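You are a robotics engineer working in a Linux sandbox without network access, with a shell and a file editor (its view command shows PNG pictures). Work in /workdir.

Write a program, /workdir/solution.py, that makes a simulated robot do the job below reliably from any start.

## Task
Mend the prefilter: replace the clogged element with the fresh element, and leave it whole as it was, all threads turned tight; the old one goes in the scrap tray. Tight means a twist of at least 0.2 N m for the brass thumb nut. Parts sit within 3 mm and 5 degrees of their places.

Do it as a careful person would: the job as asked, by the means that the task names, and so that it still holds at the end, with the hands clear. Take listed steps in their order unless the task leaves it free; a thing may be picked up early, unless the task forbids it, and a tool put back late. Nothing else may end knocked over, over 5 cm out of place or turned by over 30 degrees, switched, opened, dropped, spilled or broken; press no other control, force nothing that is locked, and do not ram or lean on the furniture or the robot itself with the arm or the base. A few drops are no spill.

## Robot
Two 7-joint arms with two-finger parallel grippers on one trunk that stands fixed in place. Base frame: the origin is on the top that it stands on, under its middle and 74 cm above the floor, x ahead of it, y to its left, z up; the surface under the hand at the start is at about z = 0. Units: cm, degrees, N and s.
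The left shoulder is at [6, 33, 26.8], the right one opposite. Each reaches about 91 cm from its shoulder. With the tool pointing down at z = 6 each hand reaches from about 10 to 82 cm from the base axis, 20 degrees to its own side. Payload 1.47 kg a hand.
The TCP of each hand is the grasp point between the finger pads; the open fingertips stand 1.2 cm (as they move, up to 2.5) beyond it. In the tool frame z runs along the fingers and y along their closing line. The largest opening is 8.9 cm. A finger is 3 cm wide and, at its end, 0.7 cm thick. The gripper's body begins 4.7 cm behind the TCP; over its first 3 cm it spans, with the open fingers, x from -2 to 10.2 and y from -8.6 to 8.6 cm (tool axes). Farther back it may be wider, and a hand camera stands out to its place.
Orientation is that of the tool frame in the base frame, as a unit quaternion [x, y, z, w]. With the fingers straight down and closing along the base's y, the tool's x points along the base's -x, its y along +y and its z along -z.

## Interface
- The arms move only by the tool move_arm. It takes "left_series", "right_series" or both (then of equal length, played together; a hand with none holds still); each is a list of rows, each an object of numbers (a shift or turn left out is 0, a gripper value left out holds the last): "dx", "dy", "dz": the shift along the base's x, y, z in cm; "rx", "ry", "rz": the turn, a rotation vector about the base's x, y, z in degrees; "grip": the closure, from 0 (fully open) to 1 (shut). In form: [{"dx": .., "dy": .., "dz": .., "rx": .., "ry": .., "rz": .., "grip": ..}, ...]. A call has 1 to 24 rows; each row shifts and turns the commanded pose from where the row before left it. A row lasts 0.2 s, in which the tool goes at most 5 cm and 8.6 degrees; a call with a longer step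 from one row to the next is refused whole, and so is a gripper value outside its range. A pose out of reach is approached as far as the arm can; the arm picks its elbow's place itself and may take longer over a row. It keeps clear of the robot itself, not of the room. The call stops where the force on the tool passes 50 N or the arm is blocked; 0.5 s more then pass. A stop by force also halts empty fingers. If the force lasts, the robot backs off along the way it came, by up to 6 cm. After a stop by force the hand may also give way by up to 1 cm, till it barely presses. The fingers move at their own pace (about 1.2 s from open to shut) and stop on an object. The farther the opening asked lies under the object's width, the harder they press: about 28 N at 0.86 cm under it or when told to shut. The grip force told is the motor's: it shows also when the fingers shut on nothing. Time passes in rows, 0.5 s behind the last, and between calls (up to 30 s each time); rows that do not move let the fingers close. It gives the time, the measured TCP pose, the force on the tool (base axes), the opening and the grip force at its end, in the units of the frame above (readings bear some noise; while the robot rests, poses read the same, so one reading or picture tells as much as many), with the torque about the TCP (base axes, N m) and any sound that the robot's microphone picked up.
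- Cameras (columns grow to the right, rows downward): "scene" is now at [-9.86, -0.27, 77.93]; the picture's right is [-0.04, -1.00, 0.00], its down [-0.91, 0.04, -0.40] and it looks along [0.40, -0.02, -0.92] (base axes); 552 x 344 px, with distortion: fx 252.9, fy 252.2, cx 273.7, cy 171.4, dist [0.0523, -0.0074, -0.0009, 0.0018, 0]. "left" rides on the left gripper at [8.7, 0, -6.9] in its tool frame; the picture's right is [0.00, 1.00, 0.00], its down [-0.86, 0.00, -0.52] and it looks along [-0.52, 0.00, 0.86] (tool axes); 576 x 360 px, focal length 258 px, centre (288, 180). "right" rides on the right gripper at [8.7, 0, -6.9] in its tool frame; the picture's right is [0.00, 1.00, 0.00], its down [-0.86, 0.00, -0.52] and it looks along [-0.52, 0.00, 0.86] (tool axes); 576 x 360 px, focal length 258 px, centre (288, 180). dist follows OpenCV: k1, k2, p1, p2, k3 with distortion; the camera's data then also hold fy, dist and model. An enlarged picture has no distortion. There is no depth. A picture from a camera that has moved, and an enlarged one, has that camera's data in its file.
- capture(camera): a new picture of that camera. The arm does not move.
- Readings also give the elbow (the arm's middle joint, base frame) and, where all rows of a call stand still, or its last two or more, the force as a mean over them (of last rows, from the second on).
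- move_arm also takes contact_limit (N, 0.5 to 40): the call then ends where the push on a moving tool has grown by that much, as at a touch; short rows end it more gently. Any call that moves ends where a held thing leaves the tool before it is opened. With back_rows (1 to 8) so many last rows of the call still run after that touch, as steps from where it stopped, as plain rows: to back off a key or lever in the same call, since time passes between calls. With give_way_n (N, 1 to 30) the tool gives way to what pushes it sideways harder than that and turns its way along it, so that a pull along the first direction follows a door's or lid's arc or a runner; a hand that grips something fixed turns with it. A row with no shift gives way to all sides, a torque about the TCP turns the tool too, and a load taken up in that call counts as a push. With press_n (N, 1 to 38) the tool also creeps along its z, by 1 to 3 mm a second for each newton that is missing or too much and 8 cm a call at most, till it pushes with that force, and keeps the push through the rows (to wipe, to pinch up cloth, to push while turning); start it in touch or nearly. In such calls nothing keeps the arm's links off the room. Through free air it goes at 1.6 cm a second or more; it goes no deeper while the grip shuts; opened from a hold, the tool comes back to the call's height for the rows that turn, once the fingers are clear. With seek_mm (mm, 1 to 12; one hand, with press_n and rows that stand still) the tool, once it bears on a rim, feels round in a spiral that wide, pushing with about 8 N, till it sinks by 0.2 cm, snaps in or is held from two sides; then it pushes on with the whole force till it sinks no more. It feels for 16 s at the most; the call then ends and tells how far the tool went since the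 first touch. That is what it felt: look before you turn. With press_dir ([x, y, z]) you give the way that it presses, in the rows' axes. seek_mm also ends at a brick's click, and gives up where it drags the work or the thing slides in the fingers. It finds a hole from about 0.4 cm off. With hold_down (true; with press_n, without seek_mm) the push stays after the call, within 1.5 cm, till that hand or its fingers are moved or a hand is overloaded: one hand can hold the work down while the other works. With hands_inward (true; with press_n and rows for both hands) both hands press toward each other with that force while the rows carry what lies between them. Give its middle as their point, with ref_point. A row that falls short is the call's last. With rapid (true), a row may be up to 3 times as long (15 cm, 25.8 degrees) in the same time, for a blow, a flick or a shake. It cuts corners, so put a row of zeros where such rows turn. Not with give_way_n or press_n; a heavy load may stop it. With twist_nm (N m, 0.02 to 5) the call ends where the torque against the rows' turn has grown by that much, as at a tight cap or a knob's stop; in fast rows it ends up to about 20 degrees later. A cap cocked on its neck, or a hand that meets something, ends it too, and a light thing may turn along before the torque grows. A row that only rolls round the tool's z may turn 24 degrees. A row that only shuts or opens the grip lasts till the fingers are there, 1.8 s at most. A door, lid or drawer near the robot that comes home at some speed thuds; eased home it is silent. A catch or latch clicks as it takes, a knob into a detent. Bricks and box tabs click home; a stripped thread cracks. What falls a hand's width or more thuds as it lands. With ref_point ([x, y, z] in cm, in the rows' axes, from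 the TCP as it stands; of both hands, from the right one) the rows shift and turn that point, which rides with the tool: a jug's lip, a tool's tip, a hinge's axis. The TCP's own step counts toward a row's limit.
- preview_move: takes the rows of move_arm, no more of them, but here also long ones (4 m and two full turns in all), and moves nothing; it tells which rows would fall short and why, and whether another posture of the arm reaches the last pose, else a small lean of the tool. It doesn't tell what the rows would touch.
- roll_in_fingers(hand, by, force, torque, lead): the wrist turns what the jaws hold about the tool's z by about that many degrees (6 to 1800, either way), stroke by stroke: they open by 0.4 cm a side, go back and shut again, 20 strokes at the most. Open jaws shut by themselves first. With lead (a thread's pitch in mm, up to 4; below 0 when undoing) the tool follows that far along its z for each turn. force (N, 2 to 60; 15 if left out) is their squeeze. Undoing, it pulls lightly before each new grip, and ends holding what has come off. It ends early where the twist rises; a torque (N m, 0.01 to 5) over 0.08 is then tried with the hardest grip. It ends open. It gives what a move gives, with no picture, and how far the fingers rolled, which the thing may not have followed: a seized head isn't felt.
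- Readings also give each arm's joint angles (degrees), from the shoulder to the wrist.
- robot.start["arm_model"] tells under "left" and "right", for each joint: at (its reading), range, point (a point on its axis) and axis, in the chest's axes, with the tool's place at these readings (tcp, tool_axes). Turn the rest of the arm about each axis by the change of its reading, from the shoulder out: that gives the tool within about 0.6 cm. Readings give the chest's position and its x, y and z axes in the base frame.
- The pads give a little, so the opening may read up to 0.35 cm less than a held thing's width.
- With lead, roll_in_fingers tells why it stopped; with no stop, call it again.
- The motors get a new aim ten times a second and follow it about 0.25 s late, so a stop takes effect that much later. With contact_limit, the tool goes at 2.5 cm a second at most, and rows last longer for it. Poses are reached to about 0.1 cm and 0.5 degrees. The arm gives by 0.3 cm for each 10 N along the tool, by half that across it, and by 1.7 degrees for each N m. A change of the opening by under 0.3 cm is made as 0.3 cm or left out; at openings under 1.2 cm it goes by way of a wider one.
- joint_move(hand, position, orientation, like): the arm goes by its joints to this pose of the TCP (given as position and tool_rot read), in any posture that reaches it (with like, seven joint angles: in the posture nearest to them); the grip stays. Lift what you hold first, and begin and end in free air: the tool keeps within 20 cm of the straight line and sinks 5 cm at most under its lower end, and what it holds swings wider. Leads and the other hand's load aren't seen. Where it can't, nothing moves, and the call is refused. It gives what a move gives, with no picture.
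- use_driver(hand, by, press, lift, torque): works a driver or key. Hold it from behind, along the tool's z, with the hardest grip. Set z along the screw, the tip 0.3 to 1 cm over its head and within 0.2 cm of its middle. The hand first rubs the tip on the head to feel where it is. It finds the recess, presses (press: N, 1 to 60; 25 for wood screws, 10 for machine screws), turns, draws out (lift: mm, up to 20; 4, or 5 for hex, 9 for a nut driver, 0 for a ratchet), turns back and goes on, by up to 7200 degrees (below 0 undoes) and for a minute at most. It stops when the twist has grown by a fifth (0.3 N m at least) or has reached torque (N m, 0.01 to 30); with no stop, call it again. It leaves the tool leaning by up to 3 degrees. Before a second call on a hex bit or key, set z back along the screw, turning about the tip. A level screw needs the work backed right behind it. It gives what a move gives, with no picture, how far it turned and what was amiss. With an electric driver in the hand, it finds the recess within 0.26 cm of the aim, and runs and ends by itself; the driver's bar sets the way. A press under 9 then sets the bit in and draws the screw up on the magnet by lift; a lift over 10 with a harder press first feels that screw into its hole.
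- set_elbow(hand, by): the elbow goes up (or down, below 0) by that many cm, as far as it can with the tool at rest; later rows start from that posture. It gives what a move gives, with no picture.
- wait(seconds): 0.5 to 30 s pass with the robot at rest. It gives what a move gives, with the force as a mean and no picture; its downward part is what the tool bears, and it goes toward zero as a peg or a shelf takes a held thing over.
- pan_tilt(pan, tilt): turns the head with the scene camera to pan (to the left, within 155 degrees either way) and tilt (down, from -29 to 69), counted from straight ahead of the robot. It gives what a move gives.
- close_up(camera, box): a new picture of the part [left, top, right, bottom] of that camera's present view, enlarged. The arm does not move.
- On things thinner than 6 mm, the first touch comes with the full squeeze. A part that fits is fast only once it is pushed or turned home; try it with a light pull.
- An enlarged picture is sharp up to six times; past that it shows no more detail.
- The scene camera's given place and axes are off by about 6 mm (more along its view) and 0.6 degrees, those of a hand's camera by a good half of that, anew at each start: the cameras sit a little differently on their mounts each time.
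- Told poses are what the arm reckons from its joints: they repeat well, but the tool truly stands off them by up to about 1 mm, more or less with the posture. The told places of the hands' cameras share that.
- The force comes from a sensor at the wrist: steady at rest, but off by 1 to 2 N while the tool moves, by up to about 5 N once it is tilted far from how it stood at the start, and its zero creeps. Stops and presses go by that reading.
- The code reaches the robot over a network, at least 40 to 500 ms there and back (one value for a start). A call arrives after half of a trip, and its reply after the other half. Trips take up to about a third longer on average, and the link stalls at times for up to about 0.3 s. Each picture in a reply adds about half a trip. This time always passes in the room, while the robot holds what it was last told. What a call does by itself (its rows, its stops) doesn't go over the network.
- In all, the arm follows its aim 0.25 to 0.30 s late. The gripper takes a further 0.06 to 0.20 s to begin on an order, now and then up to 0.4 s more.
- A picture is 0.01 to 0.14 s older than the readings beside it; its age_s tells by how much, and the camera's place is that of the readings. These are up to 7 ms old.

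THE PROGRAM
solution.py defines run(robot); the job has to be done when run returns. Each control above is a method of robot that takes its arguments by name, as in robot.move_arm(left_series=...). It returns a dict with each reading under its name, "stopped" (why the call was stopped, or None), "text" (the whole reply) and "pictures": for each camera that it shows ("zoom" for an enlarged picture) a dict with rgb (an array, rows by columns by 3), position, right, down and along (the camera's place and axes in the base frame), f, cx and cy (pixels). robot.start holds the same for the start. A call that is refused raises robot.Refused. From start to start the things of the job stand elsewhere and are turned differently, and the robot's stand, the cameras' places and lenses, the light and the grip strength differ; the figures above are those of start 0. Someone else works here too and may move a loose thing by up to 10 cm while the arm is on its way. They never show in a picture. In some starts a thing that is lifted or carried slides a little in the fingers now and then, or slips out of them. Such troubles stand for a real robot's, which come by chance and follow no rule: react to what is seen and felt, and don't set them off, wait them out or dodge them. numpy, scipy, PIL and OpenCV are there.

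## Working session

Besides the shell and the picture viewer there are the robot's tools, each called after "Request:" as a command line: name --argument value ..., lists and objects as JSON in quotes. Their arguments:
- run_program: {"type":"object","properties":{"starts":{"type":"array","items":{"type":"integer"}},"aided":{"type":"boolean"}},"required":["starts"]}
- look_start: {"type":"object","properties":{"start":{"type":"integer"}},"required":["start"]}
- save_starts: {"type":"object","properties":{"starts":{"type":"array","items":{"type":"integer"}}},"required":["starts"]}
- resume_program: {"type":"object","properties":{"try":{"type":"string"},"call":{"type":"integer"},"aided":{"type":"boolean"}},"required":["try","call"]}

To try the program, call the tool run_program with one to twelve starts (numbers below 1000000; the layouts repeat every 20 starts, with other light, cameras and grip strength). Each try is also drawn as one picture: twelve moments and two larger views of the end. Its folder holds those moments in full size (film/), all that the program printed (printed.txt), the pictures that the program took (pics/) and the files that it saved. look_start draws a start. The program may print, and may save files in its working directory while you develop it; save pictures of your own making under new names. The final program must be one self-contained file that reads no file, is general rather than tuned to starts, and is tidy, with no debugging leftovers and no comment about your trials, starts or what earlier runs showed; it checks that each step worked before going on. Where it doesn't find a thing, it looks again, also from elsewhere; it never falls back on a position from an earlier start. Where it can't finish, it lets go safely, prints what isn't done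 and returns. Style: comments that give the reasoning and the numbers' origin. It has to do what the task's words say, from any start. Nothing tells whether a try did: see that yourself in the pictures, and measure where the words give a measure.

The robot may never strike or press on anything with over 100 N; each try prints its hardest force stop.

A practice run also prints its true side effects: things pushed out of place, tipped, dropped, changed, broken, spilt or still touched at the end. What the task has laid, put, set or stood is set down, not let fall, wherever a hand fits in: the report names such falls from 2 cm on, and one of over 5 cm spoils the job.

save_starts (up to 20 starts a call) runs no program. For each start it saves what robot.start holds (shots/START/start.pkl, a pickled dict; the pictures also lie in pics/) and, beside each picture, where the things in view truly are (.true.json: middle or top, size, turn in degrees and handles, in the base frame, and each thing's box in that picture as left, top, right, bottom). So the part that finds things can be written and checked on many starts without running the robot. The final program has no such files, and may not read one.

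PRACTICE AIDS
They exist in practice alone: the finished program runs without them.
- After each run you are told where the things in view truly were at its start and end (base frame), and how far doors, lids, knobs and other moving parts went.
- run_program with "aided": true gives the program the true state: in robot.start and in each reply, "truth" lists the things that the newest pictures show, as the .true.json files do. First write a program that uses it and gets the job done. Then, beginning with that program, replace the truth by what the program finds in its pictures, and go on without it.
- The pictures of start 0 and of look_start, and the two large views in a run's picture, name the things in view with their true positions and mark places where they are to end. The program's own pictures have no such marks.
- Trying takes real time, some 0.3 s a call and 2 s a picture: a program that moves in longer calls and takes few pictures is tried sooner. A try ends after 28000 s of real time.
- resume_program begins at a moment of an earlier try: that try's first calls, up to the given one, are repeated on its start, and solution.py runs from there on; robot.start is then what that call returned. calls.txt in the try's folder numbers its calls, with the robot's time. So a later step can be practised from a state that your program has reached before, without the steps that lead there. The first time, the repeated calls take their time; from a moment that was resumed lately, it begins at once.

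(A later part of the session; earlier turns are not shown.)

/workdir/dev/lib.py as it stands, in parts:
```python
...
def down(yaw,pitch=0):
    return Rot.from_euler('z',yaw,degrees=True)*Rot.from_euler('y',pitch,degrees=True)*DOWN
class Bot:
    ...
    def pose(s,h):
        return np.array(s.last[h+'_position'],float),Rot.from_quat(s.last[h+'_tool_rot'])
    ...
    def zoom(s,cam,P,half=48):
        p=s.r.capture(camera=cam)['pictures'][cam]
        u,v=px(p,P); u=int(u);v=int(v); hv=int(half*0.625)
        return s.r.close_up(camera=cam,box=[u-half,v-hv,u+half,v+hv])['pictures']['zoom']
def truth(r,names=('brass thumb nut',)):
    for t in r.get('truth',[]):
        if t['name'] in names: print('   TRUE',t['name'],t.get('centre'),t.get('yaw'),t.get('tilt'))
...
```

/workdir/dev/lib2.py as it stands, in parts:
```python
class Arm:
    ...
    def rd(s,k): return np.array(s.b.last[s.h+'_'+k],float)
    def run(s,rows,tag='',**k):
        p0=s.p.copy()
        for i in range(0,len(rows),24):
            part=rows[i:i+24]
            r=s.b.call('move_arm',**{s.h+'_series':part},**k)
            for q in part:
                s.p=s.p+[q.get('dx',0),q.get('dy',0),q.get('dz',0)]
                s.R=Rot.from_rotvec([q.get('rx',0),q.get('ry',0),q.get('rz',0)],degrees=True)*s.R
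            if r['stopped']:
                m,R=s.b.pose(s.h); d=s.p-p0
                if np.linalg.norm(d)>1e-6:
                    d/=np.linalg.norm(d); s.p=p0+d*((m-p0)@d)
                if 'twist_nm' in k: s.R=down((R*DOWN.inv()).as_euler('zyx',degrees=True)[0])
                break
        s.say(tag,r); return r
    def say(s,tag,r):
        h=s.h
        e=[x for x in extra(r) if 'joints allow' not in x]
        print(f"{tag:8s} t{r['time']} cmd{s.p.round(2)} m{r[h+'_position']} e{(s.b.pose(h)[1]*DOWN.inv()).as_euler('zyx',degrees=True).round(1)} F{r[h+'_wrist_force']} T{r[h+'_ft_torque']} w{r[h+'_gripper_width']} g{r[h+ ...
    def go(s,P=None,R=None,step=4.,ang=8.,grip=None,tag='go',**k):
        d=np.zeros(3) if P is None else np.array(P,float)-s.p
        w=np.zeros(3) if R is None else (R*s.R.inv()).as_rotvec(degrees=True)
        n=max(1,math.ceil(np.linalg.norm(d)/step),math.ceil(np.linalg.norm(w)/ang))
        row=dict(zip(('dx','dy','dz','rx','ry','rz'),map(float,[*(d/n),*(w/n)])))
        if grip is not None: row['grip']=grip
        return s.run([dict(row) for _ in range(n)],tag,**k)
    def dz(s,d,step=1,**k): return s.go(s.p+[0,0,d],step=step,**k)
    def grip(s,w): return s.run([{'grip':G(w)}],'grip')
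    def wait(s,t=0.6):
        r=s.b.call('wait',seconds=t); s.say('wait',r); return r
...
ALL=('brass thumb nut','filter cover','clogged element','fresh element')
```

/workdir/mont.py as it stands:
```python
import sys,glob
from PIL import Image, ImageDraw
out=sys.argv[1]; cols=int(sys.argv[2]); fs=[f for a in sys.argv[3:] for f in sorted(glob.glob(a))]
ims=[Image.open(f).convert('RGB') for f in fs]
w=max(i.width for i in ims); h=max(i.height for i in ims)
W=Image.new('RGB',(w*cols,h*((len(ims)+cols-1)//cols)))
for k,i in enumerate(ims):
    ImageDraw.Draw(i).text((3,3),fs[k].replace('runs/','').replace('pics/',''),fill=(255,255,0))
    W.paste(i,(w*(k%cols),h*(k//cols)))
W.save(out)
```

```bash
cd /workdir; cat runs/009*/printed.txt
```

```text
go       t2.8 cmd[30. 45. 30.] m[30.08, 44.9, 30.01] e[-0.1  0.  -0. ] F[0.1, -0.2, 0.1] T[0.03, 0.01, 0.01] w8.88 g0.1 
go       t4.6 cmd[23.1   6.85 30.  ] m[23.09, 6.89, 29.97] e[ 0.   0.  -0.1] F[0.2, 0.0, 0.5] T[0.01, 0.04, 0.0] w8.88 g0.1 
go       t8.7 cmd[23.1   6.85 20.  ] m[23.12, 6.84, 20.06] e[-125.3    0.2   -0.2] F[0.1, 0.1, 0.3] T[-0.02, 0.01, 0.0] w3.77 g0.0 
go       t10.2 cmd[23.1   6.85 14.4 ] m[23.06, 6.91, 14.47] e[-125.2    0.2   -0.2] F[-0.4, 0.4, 0.1] T[-0.07, -0.05, 0.0] w3.77 g0.1 
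grip     t11.9 cmd[23.1   6.85 14.4 ] m[23.09, 6.88, 14.49] e[-125.1    0.    -0.2] F[-0.4, 0.3, 0.0] T[0.02, 0.05, 0.1] w2.56 g28.3 
wait     t13.4 cmd[23.1   6.85 14.4 ] m[23.09, 6.88, 14.49] e[-125.     0.    -0.2] F[-0.1, 0.4, 0.4] T[-0.03, 0.1, 0.12] w2.56 g27.7 
break    t14.5 cmd[23.1   6.85 14.4 ] m[23.1, 6.89, 14.49] e[-1.231e+02  1.000e-01 -2.000e-01] F[-0.4, 0.3, 0.2] T[0.02, -0.04, -0.1] w2.52 g28.0 
break    t15.6 cmd[23.1   6.85 14.4 ] m[23.1, 6.89, 14.49] e[-1.211e+02  1.000e-01 -2.000e-01] F[0.3, 0.8, 0.2] T[-0.06, 0.03, -0.13] w2.52 g28.5 
break    t16.6 cmd[23.1   6.85 14.4 ] m[23.09, 6.89, 14.49] e[-1.192e+02  1.000e-01 -2.000e-01] F[-0.3, -0.2, 0.4] T[0.1, 0.11, -0.01] w2.52 g28.3 
break    t17.7 cmd[23.1   6.85 14.4 ] m[23.09, 6.89, 14.49] e[-117.1    0.    -0.2] F[0.3, -0.4, 0.4] T[-0.02, -0.06, -0.1] w2.52 g27.8 
break    t18.8 cmd[23.1   6.85 14.4 ] m[23.09, 6.89, 14.49] e[-115.1    0.    -0.2] F[-0.5, 0.3, 0.3] T[0.02, 0.12, 0.03] w2.52 g27.7 
turn     t21.1 cmd[23.1   6.85 14.44] m[23.08, 6.87, 14.53] e[35.2 -0.1  0.1] F[0.3, 0.4, 0.3] T[-0.03, 0.02, -0.01] w2.52 g27.8 
stroke   t27.0 cmd[23.1   6.85 14.49] m[23.08, 6.88, 14.54] e[34.9 -0.1  0.1] F[0.9, 1.8, -2.5] T[-0.02, 0.06, 0.03] w2.6 g17.8 
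stroke   t33.3 cmd[23.1   6.85 14.53] m[23.08, 6.87, 14.75] e[35.2  0.1 -0.1] F[-0.3, -1.4, 2.4] T[0.0, 0.01, 0.02] w2.56 g18.6 
stroke   t39.0 cmd[23.1   6.85 14.58] m[23.1, 6.88, 14.74] e[35.3  0.1 -0.1] F[0.1, -0.2, 0.6] T[0.02, 0.02, 0.02] w2.52 g18.0 
stroke   t45.1 cmd[23.1   6.85 14.62] m[23.06, 6.86, 14.76] e[35.   0.1 -0.1] F[0.4, -0.1, 0.2] T[0.03, 0.01, 0.03] w2.6 g18.6 
stroke   t50.0 cmd[23.1   6.85 14.67] m[23.05, 6.86, 14.94] e[35.1 -0.1 -0.1] F[0.1, 0.4, -0.3] T[0.01, -0.03, 0.0] w2.56 g17.9 
stroke   t56.0 cmd[23.1   6.85 14.71] m[23.11, 6.88, 14.99] e[35.2 -0.   0.3] F[-0.3, -0.1, 0.1] T[0.01, -0.03, 0.02] w2.52 g17.7 
stroke   t61.0 cmd[23.1   6.85 14.76] m[23.13, 6.9, 15.01] e[35.2  0.1 -0. ] F[-0.4, -0.1, 0.2] T[0.03, -0.06, -0.02] w2.6 g18.1 
stroke   t66.6 cmd[23.1   6.85 14.8 ] m[23.09, 6.88, 15.03] e[35.2 -0.  -0.1] F[0.2, 0.2, 0.0] T[0.04, -0.04, 0.04] w2.56 g18.2 
stroke   t72.8 cmd[23.1   6.85 14.84] m[23.11, 6.89, 15.26] e[34.9 -0.2  0.1] F[-0.6, -1.1, 2.7] T[-0.02, -0.03, 0.03] w2.52 g18.5 
stroke   t78.0 cmd[23.1   6.85 14.89] m[23.11, 6.89, 15.23] e[35.1 -0.2  0.1] F[-0.1, 0.4, 0.0] T[0.0, 0.01, -0.01] w2.6 g18.1 
stroke   t83.5 cmd[23.1   6.85 14.93] m[23.1, 6.89, 15.32] e[34.9  0.   0.1] F[-0.5, 0.0, 0.5] T[0.04, -0.05, 0.0] w2.56 g18.0 
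pull     t85.2 cmd[23.1   6.85 15.23] m[23.1, 6.89, 15.33] e[34.8 -0.1  0.1] F[1.6, 3.2, -6.6] T[0.08, -0.06, 0.01] w2.56 g18.3 
go       t86.3 cmd[23.1   6.85 14.93] m[23.1, 6.89, 15.32] e[34.8 -0.1  0.1] F[-0.4, -0.3, 0.2] T[0.02, -0.07, 0.0] w2.56 g18.8 
stroke   t91.4 cmd[23.1   6.85 14.98] m[23.08, 6.88, 15.35] e[35.  -0.1  0.1] F[-0.1, -0.7, 0.1] T[0.11, -0.03, -0.02] w2.52 g18.6 
pull     t93.1 cmd[23.1   6.85 15.28] m[23.08, 6.88, 15.36] e[35.  -0.1  0.1] F[1.8, 2.8, -7.2] T[0.11, -0.04, 0.02] w2.52 g18.0 
go       t95.0 cmd[23.1   6.85 14.98] m[23.08, 6.88, 15.36] e[35.  -0.1  0.1] F[0.4, 0.0, -0.1] T[0.1, -0.01, 0.03] w2.52 g18.0 
stroke   t101.2 cmd[23.1   6.85 15.02] m[23.07, 6.86, 15.53] e[35.1  0.1  0.1] F[0.0, -0.5, 0.2] T[0.08, -0.01, 0.02] w2.6 g18.2 
pull     t102.9 cmd[23.1   6.85 15.32] m[23.07, 6.86, 15.82] e[35.1  0.1  0.1] F[0.1, -0.6, -0.6] T[0.08, 0.0, 0.01] w2.6 g18.7 
go       t104.4 cmd[23.1   6.85 18.32] m[23.12, 6.88, 18.84] e[35.1  0.2  0.2] F[0.2, -0.4, -0.4] T[0.06, 0.02, 0.01] w2.6 g18.2 
   TRUE brass thumb nut [29.9, 13.6, 12.3] -135.0 0
   TRUE brass thumb nut [23.1, 6.9, 16.2] -58.0 0
go       t107.8 cmd[23.1   6.85 18.32] m[23.12, 6.86, 18.84] e[-44.8  -0.    0.1] F[0.2, -0.5, -0.3] T[0.06, 0.02, 0.01] w2.6 g18.1 
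go       t109.3 cmd[17.   17.   18.32] m[17.0, 17.01, 18.79] e[-44.7  -0.    0.1] F[0.5, -0.4, -0.1] T[0.06, 0.07, 0.0] w2.6 g18.4 
go       t111.0 cmd[17.  17.   3.8] m[17.04, 17.03, 4.27] e[-44.7  -0.    0.1] F[0.0, -0.1, -0.3] T[0.01, -0.01, 0.0] w2.6 g18.6 
touch    t114.0 cmd[17.   17.    3.52] m[17.02, 17.02, 3.52] e[-44.7  -0.    0.1] F[0.2, -0.2, 0.3] T[0.03, 0.03, 0.01] w2.6 g19.0 ['stopped in row 11 (right hand): the force on the tool changed by as much as was asked; the']
wait     t115.5 cmd[17.   17.    3.52] m[17.02, 17.02, 3.52] e[-44.7  -0.    0.1] F[0.4, -0.2, 0.4] T[0.05, 0.06, 0.01] w2.6 g18.7 
grip     t116.9 cmd[17.   17.    3.52] m[17.02, 17.02, 3.52] e[-44.7  -0.    0.1] F[0.4, -0.2, 0.3] T[0.02, 0.05, 0.01] w4.0 g0.1 
go       t118.8 cmd[17.   17.   21.52] m[17.01, 17.0, 21.55] e[-44.7  -0.1   0.2] F[0.4, -0.5, -0.2] T[0.08, 0.05, 0.01] w4.0 g0.1 
go       t121.7 cmd[29.9  13.64 20.  ] m[29.97, 13.62, 20.08] e[-125.1    0.3   -0. ] F[0.4, -0.8, 0.3] T[0.11, 0.05, 0.01] w3.72 g0.1 
go       t123.3 cmd[29.9  13.64 14.4 ] m[29.9, 13.63, 14.48] e[-1.249e+02  2.000e-01 -1.000e-01] F[0.2, -0.6, 0.3] T[0.09, 0.02, 0.0] w3.72 g0.0 
grip     t125.0 cmd[29.9  13.64 14.4 ] m[29.86, 13.62, 14.47] e[-1.249e+02  2.000e-01 -1.000e-01] F[-0.7, -0.1, 0.6] T[0.09, 0.01, 0.02] w2.56 g27.5 
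wait     t126.4 cmd[29.9  13.64 14.4 ] m[29.86, 13.62, 14.47] e[-1.249e+02  2.000e-01 -1.000e-01] F[-1.0, 0.5, 0.7] T[0.08, 0.06, 0.02] w2.56 g27.6 
break    t127.5 cmd[29.9  13.64 14.4 ] m[29.86, 13.62, 14.47] e[-1.229e+02  1.000e-01 -2.000e-01] F[-0.9, 0.4, 0.6] T[0.02, 0.01, -0.02] w2.56 g28.1 
break    t128.6 cmd[29.9  13.64 14.4 ] m[29.86, 13.62, 14.47] e[-1.211e+02  1.000e-01 -2.000e-01] F[-0.1, -0.2, 0.6] T[0.07, 0.05, -0.02] w2.56 g28.0 
break    t129.7 cmd[29.9  13.64 14.4 ] m[29.86, 13.62, 14.47] e[-119.2   -0.    -0.3] F[0.1, -0.5, 0.4] T[0.08, 0.02, -0.03] w2.56 g27.5 
break    t130.7 cmd[29.9  13.64 14.4 ] m[29.86, 13.62, 14.48] e[-117.2   -0.    -0.3] F[0.3, -0.6, 0.3] T[0.09, 0.06, 0.0] w2.56 g28.5 
break    t131.8 cmd[29.9  13.64 14.4 ] m[29.86, 13.62, 14.48] e[-115.    -0.    -0.3] F[0.4, -0.9, 0.6] T[0.06, -0.04, 0.0] w2.56 g27.9 
turn     t134.1 cmd[29.9  13.64 14.44] m[29.91, 13.67, 14.52] e[35.3  0.1  0.2] F[1.7, 2.7, 0.4] T[0.06, 0.02, -0.03] w2.52 g27.6 
stroke   t139.7 cmd[29.9  13.64 14.49] m[29.87, 13.7, 14.56] e[35.3 -0.3  0.1] F[1.4, 2.4, 0.1] T[0.1, 0.03, -0.02] w2.6 g18.2 
stroke   t145.0 cmd[29.9  13.64 14.53] m[29.88, 13.7, 14.61] e[35.4 -0.3  0.2] F[1.8, 2.5, 0.1] T[0.09, 0.04, -0.02] w2.56 g18.2 
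stroke   t150.5 cmd[29.9  13.64 14.58] m[29.89, 13.66, 14.67] e[35.5 -0.1  0.3] F[0.7, 2.7, 0.2] T[0.05, 0.01, -0.01] w2.52 g17.5 
stroke   t156.0 cmd[29.9  13.64 14.62] m[29.88, 13.67, 14.77] e[35.4 -0.1  0.1] F[1.5, 2.6, 0.3] T[0.07, 0.09, -0.03] w2.6 g18.4 
stroke   t161.3 cmd[29.9  13.64 14.67] m[29.9, 13.69, 14.8] e[35.4 -0.3  0.2] F[1.2, 3.0, 0.2] T[0.05, 0.06, -0.01] w2.56 g18.0 
stroke   t166.8 cmd[29.9  13.64 14.71] m[29.9, 13.68, 14.89] e[35.5 -0.1  0.1] F[1.7, 2.9, 0.4] T[0.02, 0.07, -0.01] w2.52 g17.9 
stroke   t172.3 cmd[29.9  13.64 14.76] m[29.88, 13.67, 14.94] e[35.1  0.   0.1] F[1.1, 0.5, 0.5] T[0.06, 0.1, 0.0] w2.6 g18.6 
stroke   t177.6 cmd[29.9  13.64 14.8 ] m[29.92, 13.67, 15.0] e[35.5 -0.2  0.4] F[1.4, 3.8, 0.3] T[0.11, 0.03, -0.02] w2.56 g18.3 
stroke   t183.3 cmd[29.9  13.64 14.84] m[29.92, 13.68, 15.13] e[35.6 -0.2  0.1] F[1.8, 2.1, 0.4] T[0.09, 0.07, -0.02] w2.52 g18.3 
stroke   t188.9 cmd[29.9  13.64 14.89] m[29.9, 13.66, 15.16] e[35.4 -0.1  0.1] F[1.4, 2.5, 0.5] T[0.06, 0.04, -0.01] w2.6 g18.5 
stroke   t194.4 cmd[29.9  13.64 14.93] m[29.89, 13.67, 15.22] e[35.4 -0.2  0.2] F[1.8, 2.3, 0.4] T[0.06, 0.05, 0.0] w2.56 g18.4 
pull     t196.0 cmd[29.9  13.64 15.23] m[29.89, 13.66, 15.23] e[35.4 -0.1  0.3] F[3.4, 5.2, -5.6] T[0.16, 0.03, -0.01] w2.56 g17.8 
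go       t197.1 cmd[29.9  13.64 14.93] m[29.89, 13.66, 15.23] e[35.4 -0.1  0.3] F[2.4, 3.3, 0.3] T[0.09, 0.06, -0.01] w2.56 g18.6 
stroke   t202.6 cmd[29.9  13.64 14.98] m[29.89, 13.66, 15.33] e[35.3 -0.3  0.3] F[1.4, 2.3, 0.4] T[0.07, 0.1, -0.02] w2.52 g18.1 
pull     t204.2 cmd[29.9  13.64 15.28] m[29.89, 13.66, 15.33] e[35.4 -0.3  0.3] F[2.7, 5.4, -5.7] T[0.15, 0.03, 0.04] w2.52 g17.8 
go       t205.3 cmd[29.9  13.64 14.98] m[29.89, 13.66, 15.33] e[35.4 -0.4  0.4] F[1.7, 2.5, 0.5] T[0.07, 0.12, 0.04] w2.52 g17.9 
stroke   t210.9 cmd[29.9  13.64 15.02] m[29.93, 13.63, 15.42] e[34.9  0.1  0.1] F[0.3, -0.3, 0.6] T[0.07, 0.1, 0.01] w2.6 g18.5 
pull     t212.5 cmd[29.9  13.64 15.32] m[29.9, 13.62, 15.74] e[35.   0.2  0.2] F[0.9, -0.5, -0.1] T[0.08, 0.12, 0.02] w2.6 g18.3 
go       t214.0 cmd[29.9  13.64 18.32] m[29.92, 13.62, 18.75] e[34.9  0.1  0.2] F[0.9, -0.4, 0.2] T[0.06, 0.13, 0.02] w2.6 g18.2 
   TRUE brass thumb nut [29.9, 13.6, 16.2] -58.0 0
   TRUE brass thumb nut [17.1, 17.0, 0.9] -138.0 0
go       t217.3 cmd[29.9  13.64 18.32] m[29.93, 13.6, 18.81] e[-44.8   0.1   0. ] F[0.8, -0.3, 0.2] T[0.04, 0.1, 0.02] w2.6 g18.1 
go       t219.0 cmd[21.   22.   18.32] m[21.11, 21.99, 18.73] e[-44.8   0.   -0. ] F[1.1, -0.2, -0.2] T[0.02, 0.14, 0.01] w2.6 g18.7 
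go       t220.7 cmd[21.  22.   3.8] m[21.05, 22.01, 4.22] e[-44.7   0.1   0. ] F[0.5, -0.3, -0.1] T[0.05, 0.06, 0.01] w2.6 g18.4 
touch    t223.6 cmd[21.   22.    3.42] m[21.04, 21.98, 3.42] e[-44.7   0.1   0. ] F[0.7, -0.4, 0.7] T[0.1, 0.08, 0.01] w2.6 g18.4 ['stopped in row 10 (right hand): the force on the tool changed by as much as was asked; the']
wait     t225.0 cmd[21.   22.    3.42] m[21.04, 21.97, 3.42] e[-44.7   0.1   0. ] F[0.6, -0.2, 0.9] T[0.05, 0.09, 0.02] w2.6 g18.3 
grip     t226.5 cmd[21.   22.    3.42] m[21.03, 21.97, 3.42] e[-44.9   0.1   0. ] F[0.5, -0.3, 0.5] T[0.05, 0.06, 0.02] w4.0 g0.1 
go       t228.4 cmd[21.   22.   21.42] m[20.99, 21.92, 21.37] e[-44.9   0.1   0. ] F[1.1, -0.1, 0.1] T[0.01, 0.15, 0.01] w4.0 g0.1 
go       t230.1 cmd[26.5  10.24 22.  ] m[26.49, 10.15, 21.9] e[-44.9   0.1   0.1] F[0.4, -0.3, 0.2] T[0.05, 0.04, 0.01] w4.0 g0.2 
grip     t232.0 cmd[26.5  10.24 22.  ] m[26.54, 10.23, 22.01] e[-44.9   0.1   0. ] F[0.3, -0.5, 0.2] T[0.07, 0.03, 0.01] w8.81 g0.0 
go       t236.1 cmd[26.5  10.24 22.  ] m[26.53, 10.23, 21.99] e[45.3  0.1  0.1] F[0.8, -0.4, 0.5] T[0.06, 0.11, 0.01] w8.81 g0.0 
grip     t238.9 cmd[26.5  10.24 22.  ] m[26.54, 10.24, 21.99] e[45.   0.1  0.1] F[0.8, -0.2, 0.4] T[0.03, 0.1, 0.02] w5.0 g0.0 
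go       t240.7 cmd[26.5  10.24 12.7 ] m[26.48, 10.17, 12.63] e[45.   0.1  0.1] F[0.5, -0.2, 0.3] T[0.02, 0.06, 0.01] w5.0 g0.0 
grip     t243.3 cmd[26.5  10.24 12.7 ] m[26.49, 10.2, 12.72] e[45.   0.   0.1] F[0.4, -0.1, 1.5] T[0.08, 0.01, 0.01] w2.8 g27.5 
wait     t244.8 cmd[26.5  10.24 12.7 ] m[26.49, 10.19, 12.72] e[45.   0.   0.1] F[0.6, 0.4, 1.8] T[0.06, 0.01, 0.03] w2.8 g28.3 
lift     t245.9 cmd[26.5  10.24 12.9 ] m[26.48, 10.14, 12.71] e[45.   0.1  0.1] F[0.6, -0.2, -1.4] T[0.02, 0.09, 0.01] w2.8 g28.5 
lift     t247.1 cmd[26.5  10.24 13.1 ] m[26.49, 10.21, 13.05] e[45.   0.   0.1] F[0.6, -0.4, -1.8] T[0.05, 0.08, 0.01] w2.8 g28.2 
lift     t248.2 cmd[26.5  10.24 13.3 ] m[26.5, 10.18, 13.18] e[45.   0.1  0.1] F[0.5, -0.4, -1.7] T[0.05, 0.07, 0.01] w2.8 g28.2 
lift     t249.2 cmd[26.5  10.24 13.5 ] m[26.48, 10.18, 13.43] e[45.   0.   0.1] F[0.6, -0.6, -1.8] T[0.09, 0.08, 0.01] w2.8 g28.0 
lift     t250.3 cmd[26.5  10.24 13.7 ] m[26.5, 10.27, 13.6] e[45.   0.1  0.1] F[0.8, -0.5, -1.3] T[0.08, 0.12, 0.0] w2.8 g27.7 
lift     t251.4 cmd[26.5  10.24 13.9 ] m[26.48, 10.15, 13.82] e[45.   0.1  0.1] F[0.9, -1.1, -1.6] T[0.13, 0.15, 0.0] w2.8 g27.6 
lift     t252.6 cmd[26.5  10.24 14.1 ] m[26.51, 10.19, 14.04] e[45.   0.1  0.1] F[0.7, -0.7, -1.8] T[0.09, 0.08, 0.01] w2.8 g27.8 
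lift     t253.6 cmd[26.5  10.24 14.3 ] m[26.51, 10.19, 14.26] e[45.   0.1  0.1] F[0.6, -0.3, -1.7] T[0.04, 0.07, 0.01] w2.8 g28.3 
go       t256.3 cmd[26.5  10.24 23.3 ] m[26.53, 10.19, 23.25] e[45.   0.1  0.1] F[0.7, -0.3, -1.8] T[0.05, 0.1, 0.01] w2.8 g28.1 
   TRUE fresh element [31.3, 3.0, 2.5] 113.0 0
   TRUE filter cover [26.6, 10.2, 18.2] -135.0 0
   TRUE brass thumb nut [21.1, 21.9, 0.9] -138.0 0
   TRUE brass thumb nut [17.1, 17.0, 0.9] -138.0 0
   TRUE clogged element [26.5, 10.2, 6.5] -135.0 0
```

```bash
cd /workdir; python3 mont.py pics/m.png 2 'runs/009_start0/pics/*zoom.png'; tail -3 runs/009_start0/calls.txt
```

```text
99 256.6 s capture
100 257.1 s capture
101 257.7 s close_up
```

View /workdir/pics/m.png

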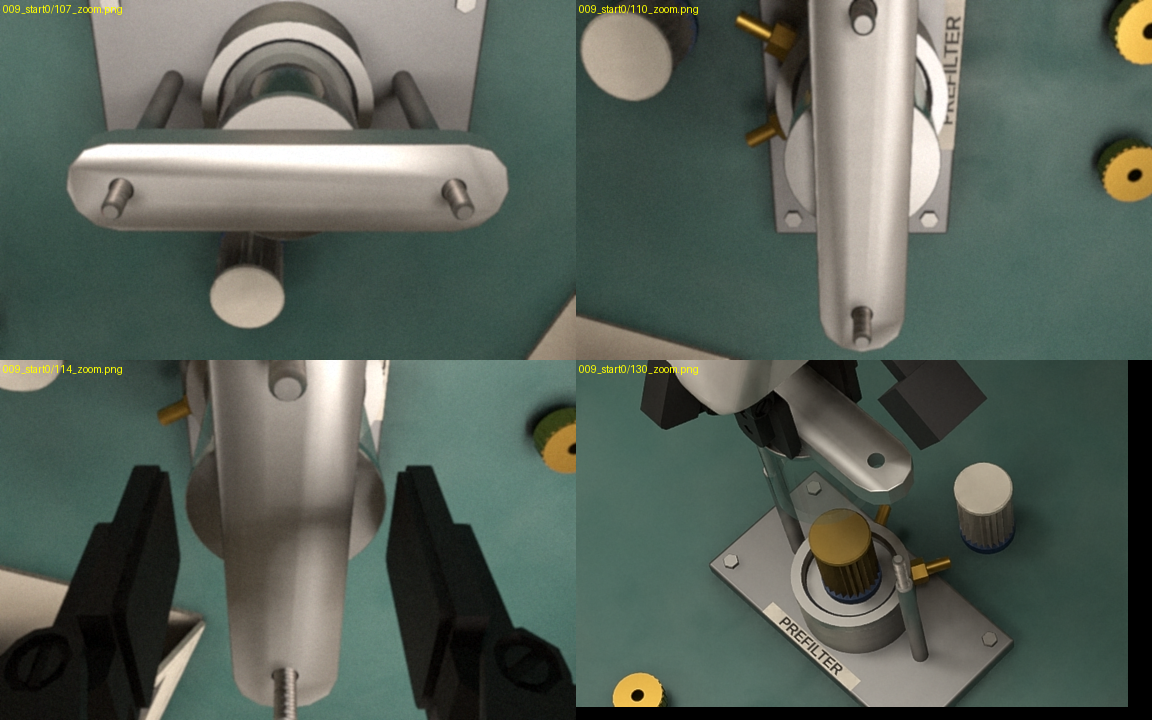

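```bash
cd /workdir; python3 - <<'E'
s=open('dev/lib2.py').read()
s=s.replace("""        s.say(tag,r); return r
""","""        m=s.b.pose(s.h)[0]
        if np.linalg.norm(s.rd('wrist_force'))<2.5: s.p=np.where(abs(m-s.p)>0.15,m,s.p)
        s.say(tag,r); return r
""",1)
s="np.set_printoptions(suppress=True)\n"+s
open('dev/lib2.py','w').write(s)
E
cat > dev/e1.py <<'E'
def put(a,robot,xy,z):
    a.go([*xy,a.p[2]]); a.go([*xy,z+0.6]); a.dz(-1.5,step=0.1,contact_limit=4,tag='touch'); a.wait()
def run(robot):
    b=Bot(robot); L=Arm(b,'left'); a=Arm(b,'right')
    a.R=down(45)
    N=[(23.1,6.85),(29.9,13.64)]; C=(26.5,10.245)
    put(a,robot,(33,22),8.7); a.grip(5); a.dz(14,step=4)
    truth(robot.capture(camera='right'),ALL)
    a.go([*C,22],down(45))
    b.zoom('right',[*C,8],100)
    a.go([*C,9.3],step=2)
    b.zoom('right',[*C,8],120)
    a.grip(2.8); a.wait()
    for i in range(10): a.dz(0.2,tag='lift')
    a.dz(9,step=1)
    truth(robot.capture(camera='right'),ALL)
    b.zoom('scene',[*C,6],46)
    b.zoom('right',[*C,8],120)
    put(a,robot,(36,-8),5.3); a.grip(5); a.dz(17,step=4)
    a.go([*C,20],down(-45))
    b.zoom('right',[*C,6],70)
    a.go([*C,20],down(-90))
    b.zoom('right',[*C,6],70)
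    b.zoom('right',[*N[0],12],48)
    a.go([31.3,3.0,20],down(-45))
    a.go([31.3,3.0,5.3],step=2); a.grip(2.8); a.dz(15,step=3)
    a.go([*C,20],down(45))
    a.go([*C,12.5],step=2)
    for i in range(18):
        r=a.dz(-0.2,tag='push')
        if r['right_wrist_force'][2]>25: break
        if i%3==2: truth(robot.capture(camera='right'),('fresh element',))
    truth(robot.capture(camera='right'),('fresh element',))
E
cat dev/lib.py dev/lib2.py dev/e1.py > solution.py
```

```text
(no output)
```

Request:
resume_program --try "runs/009_start0" --call 101 --aided true

```text
start 0: the program ran to its end; ended at 351 s after 76 calls; force stops 0; side effects: sf element is still touched; picture: runs/010_start0/film.png
truly, at the start (base frame, cm): fresh element middle [31.3, 3.0, 2.5], turned 113.0 degrees; filter cover middle [26.5, 10.2, 7.7], turned -135.0 degrees; brass thumb nut middle [29.9, 13.6, 12.3], turned -135.0 degrees; brass thumb nut middle [23.1, 6.9, 12.3], turned -135.0 degrees; clogged element middle [26.5, 10.2, 6.5], turned -135.0 degrees; scrap top [17.3, -11.7, 0.4], turned -135.0 degrees; leaflet middle [65.2, 19.3, 13.3], turned -156.0 degrees; scrap tray middle [17.3, -11.7, 1.1], turned -135.0 degrees
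truly, at the end (base frame, cm): fresh element middle [26.5, 10.2, 6.5], turned -157.0 degrees; filter cover middle [33.1, 22.1, 3.7], turned -135.0 degrees; brass thumb nut middle [21.1, 21.9, 0.9], turned -138.0 degrees; brass thumb nut middle [17.1, 17.0, 0.9], turned -138.0 degrees; clogged element middle [36.0, -8.0, 2.5], turned -135.0 degrees; scrap top [17.3, -11.7, 0.4], turned -135.0 degrees; scrap tray middle [17.3, -11.7, 1.1], turned -135.0 degrees; leaflet middle [65.2, 19.3, 13.3], turned -156.0 degrees
1.52] m[26.51, 10.25, 11.52] e[45.  -0.4  0.3] F[0.7, -0.2, 0.0] T[0.02, 0.08, 0.01] w3.16 g18.3 ['stops so far: 1']
push     t333.4 cmd[26.5  10.24 11.32] m[26.47, 10.27, 11.39] e[45.  -0.4  0.3] F[0.9, 0.0, 0.1] T[-0.02, 0.13, 0.02] w3.16 g18.9 ['stops so far: 1']
push     t334.6 cmd[26.5  10.24 11.12] m[26.42, 10.25, 11.16] e[45.2 -0.4  0.3] F[1.0, 0.0, 0.0] T[-0.02, 0.15, 0.01] w3.16 g18.1 ['stops so far: 1']
   TRUE fresh element [26.4, 10.2, 8.4] -157.0 0
push     t336.1 cmd[26.5  10.24 10.92] m[26.46, 10.27, 10.94] e[45.2 -0.4  0.3] F[0.8, -0.1, -0.2] T[0.0, 0.11, 0.01] w3.16 g18.5 ['stops so far: 1']
push     t337.3 cmd[26.5  10.24 10.72] m[26.44, 10.25, 10.76] e[45.1 -0.5  0.2] F[1.2, -0.3, 0.6] T[0.01, 0.09, 0.02] w3.16 g19.0 ['stops so far: 1']
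push     t338.3 cmd[26.5  10.24 10.52] m[26.49, 10.29, 10.52] e[45.1 -0.6  0.3] F[1.7, 0.5, 0.0] T[0.04, 0.0, 0.02] w3.16 g18.7 ['stops so far: 1']
   TRUE fresh element [26.5, 10.2, 7.8] -157.0 0
push     t339.8 cmd[26.5  10.24 10.32] m[26.47, 10.3, 10.38] e[45.2 -0.5  0.2] F[1.2, -0.2, -0.1] T[0.08, -0.01, 0.01] w3.16 g18.5 ['stops so far: 1']
push     t340.9 cmd[26.5  10.24 10.12] m[26.47, 10.28, 10.22] e[45.2 -0.5  0.2] F[1.1, 0.0, 0.1] T[-0.01, 0.05, 0.02] w3.16 g18.2 ['stops so far: 1']
push     t342.0 cmd[26.5  10.24  9.92] m[26.49, 10.28, 10.01] e[45.2 -0.5  0.2] F[0.9, 0.1, 0.1] T[-0.01, 0.1, 0.02] w3.16 g18.4 ['stops so far: 1']
   TRUE fresh element [26.5, 10.2, 7.2] -157.0 0
push     t343.6 cmd[26.5  10.24  9.72] m[26.47, 10.29, 9.8] e[45.2 -0.4  0.3] F[0.7, 0.0, 0.1] T[0.0, 0.08, 0.02] w3.16 g18.1 ['stops so far: 1']
push     t344.7 cmd[26.5  10.24  9.52] m[26.49, 10.29, 9.59] e[45.2 -0.4  0.3] F[0.6, -0.1, 0.0] T[0.02, 0.06, 0.01] w3.16 g17.9 ['stops so far: 1']
push     t345.8 cmd[26.5  10.24  9.32] m[26.5, 10.25, 9.39] e[45.1 -0.5  0.2] F[1.0, -0.1, 0.1] T[0.03, 0.1, 0.01] w3.16 g18.6 ['stops so far: 1']
   TRUE fresh element [26.5, 10.2, 6.6] -157.0 0
push     t347.3 cmd[26.5  10.24  9.12] m[26.5, 10.29, 9.26] e[45.2 -0.5  0.2] F[0.9, -0.3, 2.3] T[-0.03, 0.11, 0.02] w3.16 g18.0 ['stops so far: 1']
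push     t348.4 cmd[26.5  10.24  8.92] m[26.49, 10.28, 9.26] e[45.2 -0.5  0.2] F[1.4, -0.1, 6.9] T[-0.1, 0.08, 0.02] w3.16 g18.6 ['stops so far: 1']
push     t349.5 cmd[26.5  10.24  8.72] m[26.49, 10.29, 9.25] e[45.2 -0.5  0.2] F[1.0, -2.9, 11.8] T[-0.07, 0.14, 0.03] w3.16 g18.2 ['stops so far: 1']
   TRUE fresh element [26.5, 10.2, 6.5] -157.0 0
   TRUE fresh element [26.5, 10.2, 6.5] -157.0 0
```

```bash
cd /workdir; cat runs/010*/printed.txt; python3 mont.py pics/m.png 3 'runs/010_start0/pics/*zoom.png'
```

```text
go       t259.5 cmd[33.   22.   23.27] m[32.99, 22.08, 23.22] e[45.2  0.1 -0. ] F[0.4, 0.1, -1.0] T[0.01, 0.05, 0.01] w2.8 g28.3 
go       t261.2 cmd[33.  22.   9.3] m[33.06, 22.09, 9.33] e[45.2  0.   0.1] F[0.8, -0.6, -1.3] T[0.08, 0.1, 0.01] w2.8 g27.9 
touch    t264.1 cmd[33.  22.   8.7] m[33.01, 22.09, 8.7] e[45.2  0.   0.1] F[0.6, 0.0, 0.2] T[0.07, 0.03, 0.01] w2.8 g28.0 ['stopped in row 10 (right hand): the force on the tool changed by as much as was asked; the']
wait     t265.5 cmd[33.  22.   8.7] m[33.01, 22.08, 8.7] e[45.2  0.   0.1] F[0.7, -0.2, -0.1] T[0.1, 0.03, 0.01] w2.8 g28.3 
grip     t267.0 cmd[33.  22.   8.7] m[33.0, 22.08, 8.7] e[45.2  0.   0.1] F[0.6, -0.6, 0.2] T[0.08, 0.08, 0.01] w4.96 g0.1 
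go       t268.6 cmd[33.  22.  22.7] m[32.91, 22.05, 22.68] e[45.2  0.   0.1] F[0.4, -0.3, -0.5] T[0.06, 0.05, 0.01] w4.96 g0.0 
   TRUE fresh element [31.3, 3.0, 2.5] 113.0 0
   TRUE filter cover [33.1, 22.1, 3.7] -135.0 0
   TRUE brass thumb nut [21.1, 21.9, 0.9] -138.0 0
   TRUE brass thumb nut [17.1, 17.0, 0.9] -138.0 0
   TRUE clogged element [26.5, 10.2, 6.5] -135.0 0
go       t271.0 cmd[26.5  10.24 22.  ] m[26.54, 10.26, 21.95] e[45.  -0.1  0.1] F[0.6, -0.2, 0.1] T[0.02, 0.08, 0.01] w4.96 g0.1 
go       t274.3 cmd[26.5  10.24  9.3 ] m[26.46, 10.28, 9.29] e[45.1  0.1 -0. ] F[0.4, -0.8, 0.5] T[0.1, 0.04, 0.01] w4.96 g0.0 
grip     t276.7 cmd[26.5  10.24  9.3 ] m[26.47, 10.29, 9.36] e[45.1  0.   0.1] F[0.3, -0.5, 0.3] T[0.07, 0.04, 0.01] w3.16 g17.7 
wait     t278.1 cmd[26.5  10.24  9.3 ] m[26.47, 10.29, 9.36] e[45.1  0.   0.1] F[0.4, -0.2, 0.2] T[0.03, 0.05, 0.01] w3.16 g17.4 
lift     t279.2 cmd[26.5  10.24  9.5 ] m[26.48, 10.26, 9.58] e[45.1  0.   0.1] F[0.8, -0.2, 0.0] T[0.02, 0.11, 0.01] w3.16 g17.7 
lift     t280.3 cmd[26.5  10.24  9.7 ] m[26.46, 10.29, 9.76] e[45.1  0.   0.1] F[0.4, -0.6, -0.1] T[0.08, 0.06, 0.01] w3.16 g18.1 
lift     t281.4 cmd[26.5  10.24  9.9 ] m[26.49, 10.28, 9.95] e[45.1  0.   0.1] F[0.6, -0.4, 0.0] T[0.05, 0.08, 0.01] w3.16 g17.8 
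lift     t282.5 cmd[26.5  10.24 10.1 ] m[26.47, 10.3, 10.14] e[45.1  0.   0.1] F[0.6, -0.4, 0.0] T[0.06, 0.08, 0.01] w3.16 g18.1 
lift     t283.6 cmd[26.5  10.24 10.3 ] m[26.48, 10.28, 10.35] e[45.1  0.   0.1] F[0.7, -0.3, -0.1] T[0.03, 0.09, 0.02] w3.16 g17.5 
lift     t284.6 cmd[26.5  10.24 10.5 ] m[26.46, 10.3, 10.54] e[45.1  0.   0.1] F[0.4, -0.5, -0.3] T[0.08, 0.06, 0.01] w3.16 g17.8 
lift     t285.7 cmd[26.5  10.24 10.7 ] m[26.48, 10.3, 10.74] e[45.1  0.   0.1] F[0.6, -0.4, -0.1] T[0.06, 0.08, 0.0] w3.16 g17.8 
lift     t286.8 cmd[26.5  10.24 10.9 ] m[26.49, 10.29, 10.93] e[45.1  0.   0.1] F[0.5, -0.2, -0.2] T[0.02, 0.07, 0.01] w3.16 g17.9 
lift     t288.0 cmd[26.5  10.24 11.1 ] m[26.49, 10.31, 11.11] e[45.1  0.   0.1] F[0.8, -0.4, 0.0] T[0.06, 0.11, 0.01] w3.16 g18.0 
lift     t289.1 cmd[26.5  10.24 11.3 ] m[26.48, 10.29, 11.31] e[45.1  0.   0.1] F[0.4, -0.4, -0.1] T[0.06, 0.04, 0.01] w3.16 g17.0 
go       t291.7 cmd[26.5  10.24 20.3 ] m[26.51, 10.29, 20.35] e[45.1  0.   0.1] F[0.6, -0.5, -0.3] T[0.08, 0.08, 0.01] w3.16 g18.1 
   TRUE fresh element [31.3, 3.0, 2.5] 113.0 0
   TRUE filter cover [33.1, 22.1, 3.7] -135.0 0
   TRUE brass thumb nut [21.1, 21.9, 0.9] -138.0 0
   TRUE brass thumb nut [17.1, 17.0, 0.9] -138.0 0
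   TRUE clogged element [26.5, 10.3, 17.5] -135.0 0
go       t296.3 cmd[36.  -8.  20.3] m[35.99, -7.93, 20.31] e[45.2  0.   0.1] F[0.4, -0.1, -0.2] T[0.0, 0.05, 0.02] w3.16 g17.2 
go       t298.1 cmd[36.  -8.   5.9] m[35.99, -7.98, 5.98] e[45.1  0.  -0. ] F[0.7, -0.3, 0.2] T[0.04, 0.1, 0.01] w3.16 g18.0 
touch    t300.7 cmd[36.   -8.    5.38] m[36.01, -7.87, 5.38] e[45.1  0.   0.1] F[0.6, 0.1, 0.4] T[0.0, 0.07, 0.01] w3.16 g17.7 ['stopped in row 9 (right hand): the force on the tool changed by as much as was asked; the ']
wait     t302.1 cmd[36.   -8.    5.38] m[36.01, -7.88, 5.38] e[45.1  0.  -0. ] F[0.5, -0.1, 0.3] T[0.0, 0.06, 0.01] w3.16 g18.0 
grip     t303.9 cmd[36.   -8.    5.38] m[36.02, -7.99, 5.37] e[45.1  0.  -0. ] F[0.6, -0.3, 0.1] T[0.03, 0.08, 0.01] w5.04 g0.1 
go       t305.4 cmd[36.   -7.79 11.73] m[35.87, -7.79, 11.73] e[45.5 -0.7  0.2] F[0.7, -0.4, -0.1] T[0.05, 0.08, 0.01] w5.04 g0.0 ['the right forearm leant on something, up to 24 N', 'stops so far: 1', 'stopped in row 4 (right hand): the arm was blocked; the commanded pose is now the measured']
go       t308.9 cmd[26.5  10.24 20.  ] m[26.45, 10.15, 19.98] e[-44.8  -0.2  -0.6] F[0.8, -0.3, -0.3] T[0.03, 0.09, 0.01] w5.04 g0.0 ['the right forearm leant on something, up to 13 N', 'stops so far: 1']
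go       t312.0 cmd[26.5  10.24 20.  ] m[26.45, 10.16, 19.96] e[-89.6   0.3  -0.5] F[0.6, -0.4, 0.2] T[0.05, 0.07, 0.02] w5.04 g0.1 ['stops so far: 1']
go       t316.2 cmd[31.3   2.84 20.  ] m[31.32, 2.84, 19.95] e[-44.6  -0.1  -0.7] F[0.6, -0.5, -0.1] T[0.06, 0.07, 0.02] w5.04 g0.0 ['stops so far: 1']
go       t318.7 cmd[31.3  3.   5.3] m[31.25, 3.0, 5.19] e[-44.7   0.   -0.7] F[0.7, -0.5, 0.0] T[0.06, 0.09, 0.02] w5.04 g0.0 ['stops so far: 1']
grip     t320.6 cmd[31.3  3.   5.3] m[31.24, 3.0, 5.23] e[-44.7   0.   -0.7] F[0.9, -0.3, 0.0] T[0.05, 0.12, 0.02] w3.16 g18.8 ['stops so far: 1']
go       t322.6 cmd[31.3  3.  20.3] m[31.28, 2.97, 20.22] e[-44.7   0.   -0.6] F[0.7, -0.3, 0.2] T[0.04, 0.1, 0.01] w3.16 g17.8 ['stops so far: 1']
go       t325.8 cmd[26.5  10.24 20.  ] m[26.49, 10.21, 19.88] e[45.3 -0.5  0.2] F[0.8, -0.3, -0.2] T[0.04, 0.11, 0.01] w3.16 g18.3 ['stops so far: 1']
go       t327.5 cmd[26.5  10.24 12.5 ] m[26.42, 10.26, 12.39] e[45.2 -0.4  0.3] F[0.5, -0.1, 0.2] T[0.0, 0.06, 0.02] w3.16 g18.1 ['stops so far: 1']
push     t328.6 cmd[26.5  10.24 12.3 ] m[26.41, 10.25, 12.15] e[45.2 -0.5  0.2] F[0.9, -0.4, 0.0] T[0.06, 0.12, 0.01] w3.16 g18.1 ['stops so far: 1']
push     t329.7 cmd[26.5  10.24 12.1 ] m[26.5, 10.26, 11.96] e[45.  -0.4  0.3] F[0.9, -0.3, 0.2] T[0.03, 0.13, 0.01] w3.16 g18.3 ['stops so far: 1']
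push     t330.8 cmd[26.5  10.24 11.9 ] m[26.47, 10.29, 11.76] e[45.2 -0.5  0.2] F[0.8, -0.3, -0.1] T[0.03, 0.1, 0.01] w3.16 g18.0 ['stops so far: 1']
   TRUE fresh element [26.4, 10.2, 9.0] -157.0 0
push     t332.3 cmd[26.5  10.24 11.52] m[26.51, 10.25, 11.52] e[45.  -0.4  0.3] F[0.7, -0.2, 0.0] T[0.02, 0.08, 0.01] w3.16 g18.3 ['stops so far: 1']
push     t333.4 cmd[26.5  10.24 11.32] m[26.47, 10.27, 11.39] e[45.  -0.4  0.3] F[0.9, 0.0, 0.1] T[-0.02, 0.13, 0.02] w3.16 g18.9 ['stops so far: 1']
push     t334.6 cmd[26.5  10.24 11.12] m[26.42, 10.25, 11.16] e[45.2 -0.4  0.3] F[1.0, 0.0, 0.0] T[-0.02, 0.15, 0.01] w3.16 g18.1 ['stops so far: 1']
   TRUE fresh element [26.4, 10.2, 8.4] -157.0 0
push     t336.1 cmd[26.5  10.24 10.92] m[26.46, 10.27, 10.94] e[45.2 -0.4  0.3] F[0.8, -0.1, -0.2] T[0.0, 0.11, 0.01] w3.16 g18.5 ['stops so far: 1']
push     t337.3 cmd[26.5  10.24 10.72] m[26.44, 10.25, 10.76] e[45.1 -0.5  0.2] F[1.2, -0.3, 0.6] T[0.01, 0.09, 0.02] w3.16 g19.0 ['stops so far: 1']
push     t338.3 cmd[26.5  10.24 10.52] m[26.49, 10.29, 10.52] e[45.1 -0.6  0.3] F[1.7, 0.5, 0.0] T[0.04, 0.0, 0.02] w3.16 g18.7 ['stops so far: 1']
   TRUE fresh element [26.5, 10.2, 7.8] -157.0 0
push     t339.8 cmd[26.5  10.24 10.32] m[26.47, 10.3, 10.38] e[45.2 -0.5  0.2] F[1.2, -0.2, -0.1] T[0.08, -0.01, 0.01] w3.16 g18.5 ['stops so far: 1']
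push     t340.9 cmd[26.5  10.24 10.12] m[26.47, 10.28, 10.22] e[45.2 -0.5  0.2] F[1.1, 0.0, 0.1] T[-0.01, 0.05, 0.02] w3.16 g18.2 ['stops so far: 1']
push     t342.0 cmd[26.5  10.24  9.92] m[26.49, 10.28, 10.01] e[45.2 -0.5  0.2] F[0.9, 0.1, 0.1] T[-0.01, 0.1, 0.02] w3.16 g18.4 ['stops so far: 1']
   TRUE fresh element [26.5, 10.2, 7.2] -157.0 0
push     t343.6 cmd[26.5  10.24  9.72] m[26.47, 10.29, 9.8] e[45.2 -0.4  0.3] F[0.7, 0.0, 0.1] T[0.0, 0.08, 0.02] w3.16 g18.1 ['stops so far: 1']
push     t344.7 cmd[26.5  10.24  9.52] m[26.49, 10.29, 9.59] e[45.2 -0.4  0.3] F[0.6, -0.1, 0.0] T[0.02, 0.06, 0.01] w3.16 g17.9 ['stops so far: 1']
push     t345.8 cmd[26.5  10.24  9.32] m[26.5, 10.25, 9.39] e[45.1 -0.5  0.2] F[1.0, -0.1, 0.1] T[0.03, 0.1, 0.01] w3.16 g18.6 ['stops so far: 1']
   TRUE fresh element [26.5, 10.2, 6.6] -157.0 0
push     t347.3 cmd[26.5  10.24  9.12] m[26.5, 10.29, 9.26] e[45.2 -0.5  0.2] F[0.9, -0.3, 2.3] T[-0.03, 0.11, 0.02] w3.16 g18.0 ['stops so far: 1']
push     t348.4 cmd[26.5  10.24  8.92] m[26.49, 10.28, 9.26] e[45.2 -0.5  0.2] F[1.4, -0.1, 6.9] T[-0.1, 0.08, 0.02] w3.16 g18.6 ['stops so far: 1']
push     t349.5 cmd[26.5  10.24  8.72] m[26.49, 10.29, 9.25] e[45.2 -0.5  0.2] F[1.0, -2.9, 11.8] T[-0.07, 0.14, 0.03] w3.16 g18.2 ['stops so far: 1']
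   TRUE fresh element [26.5, 10.2, 6.5] -157.0 0
   TRUE fresh element [26.5, 10.2, 6.5] -157.0 0
```

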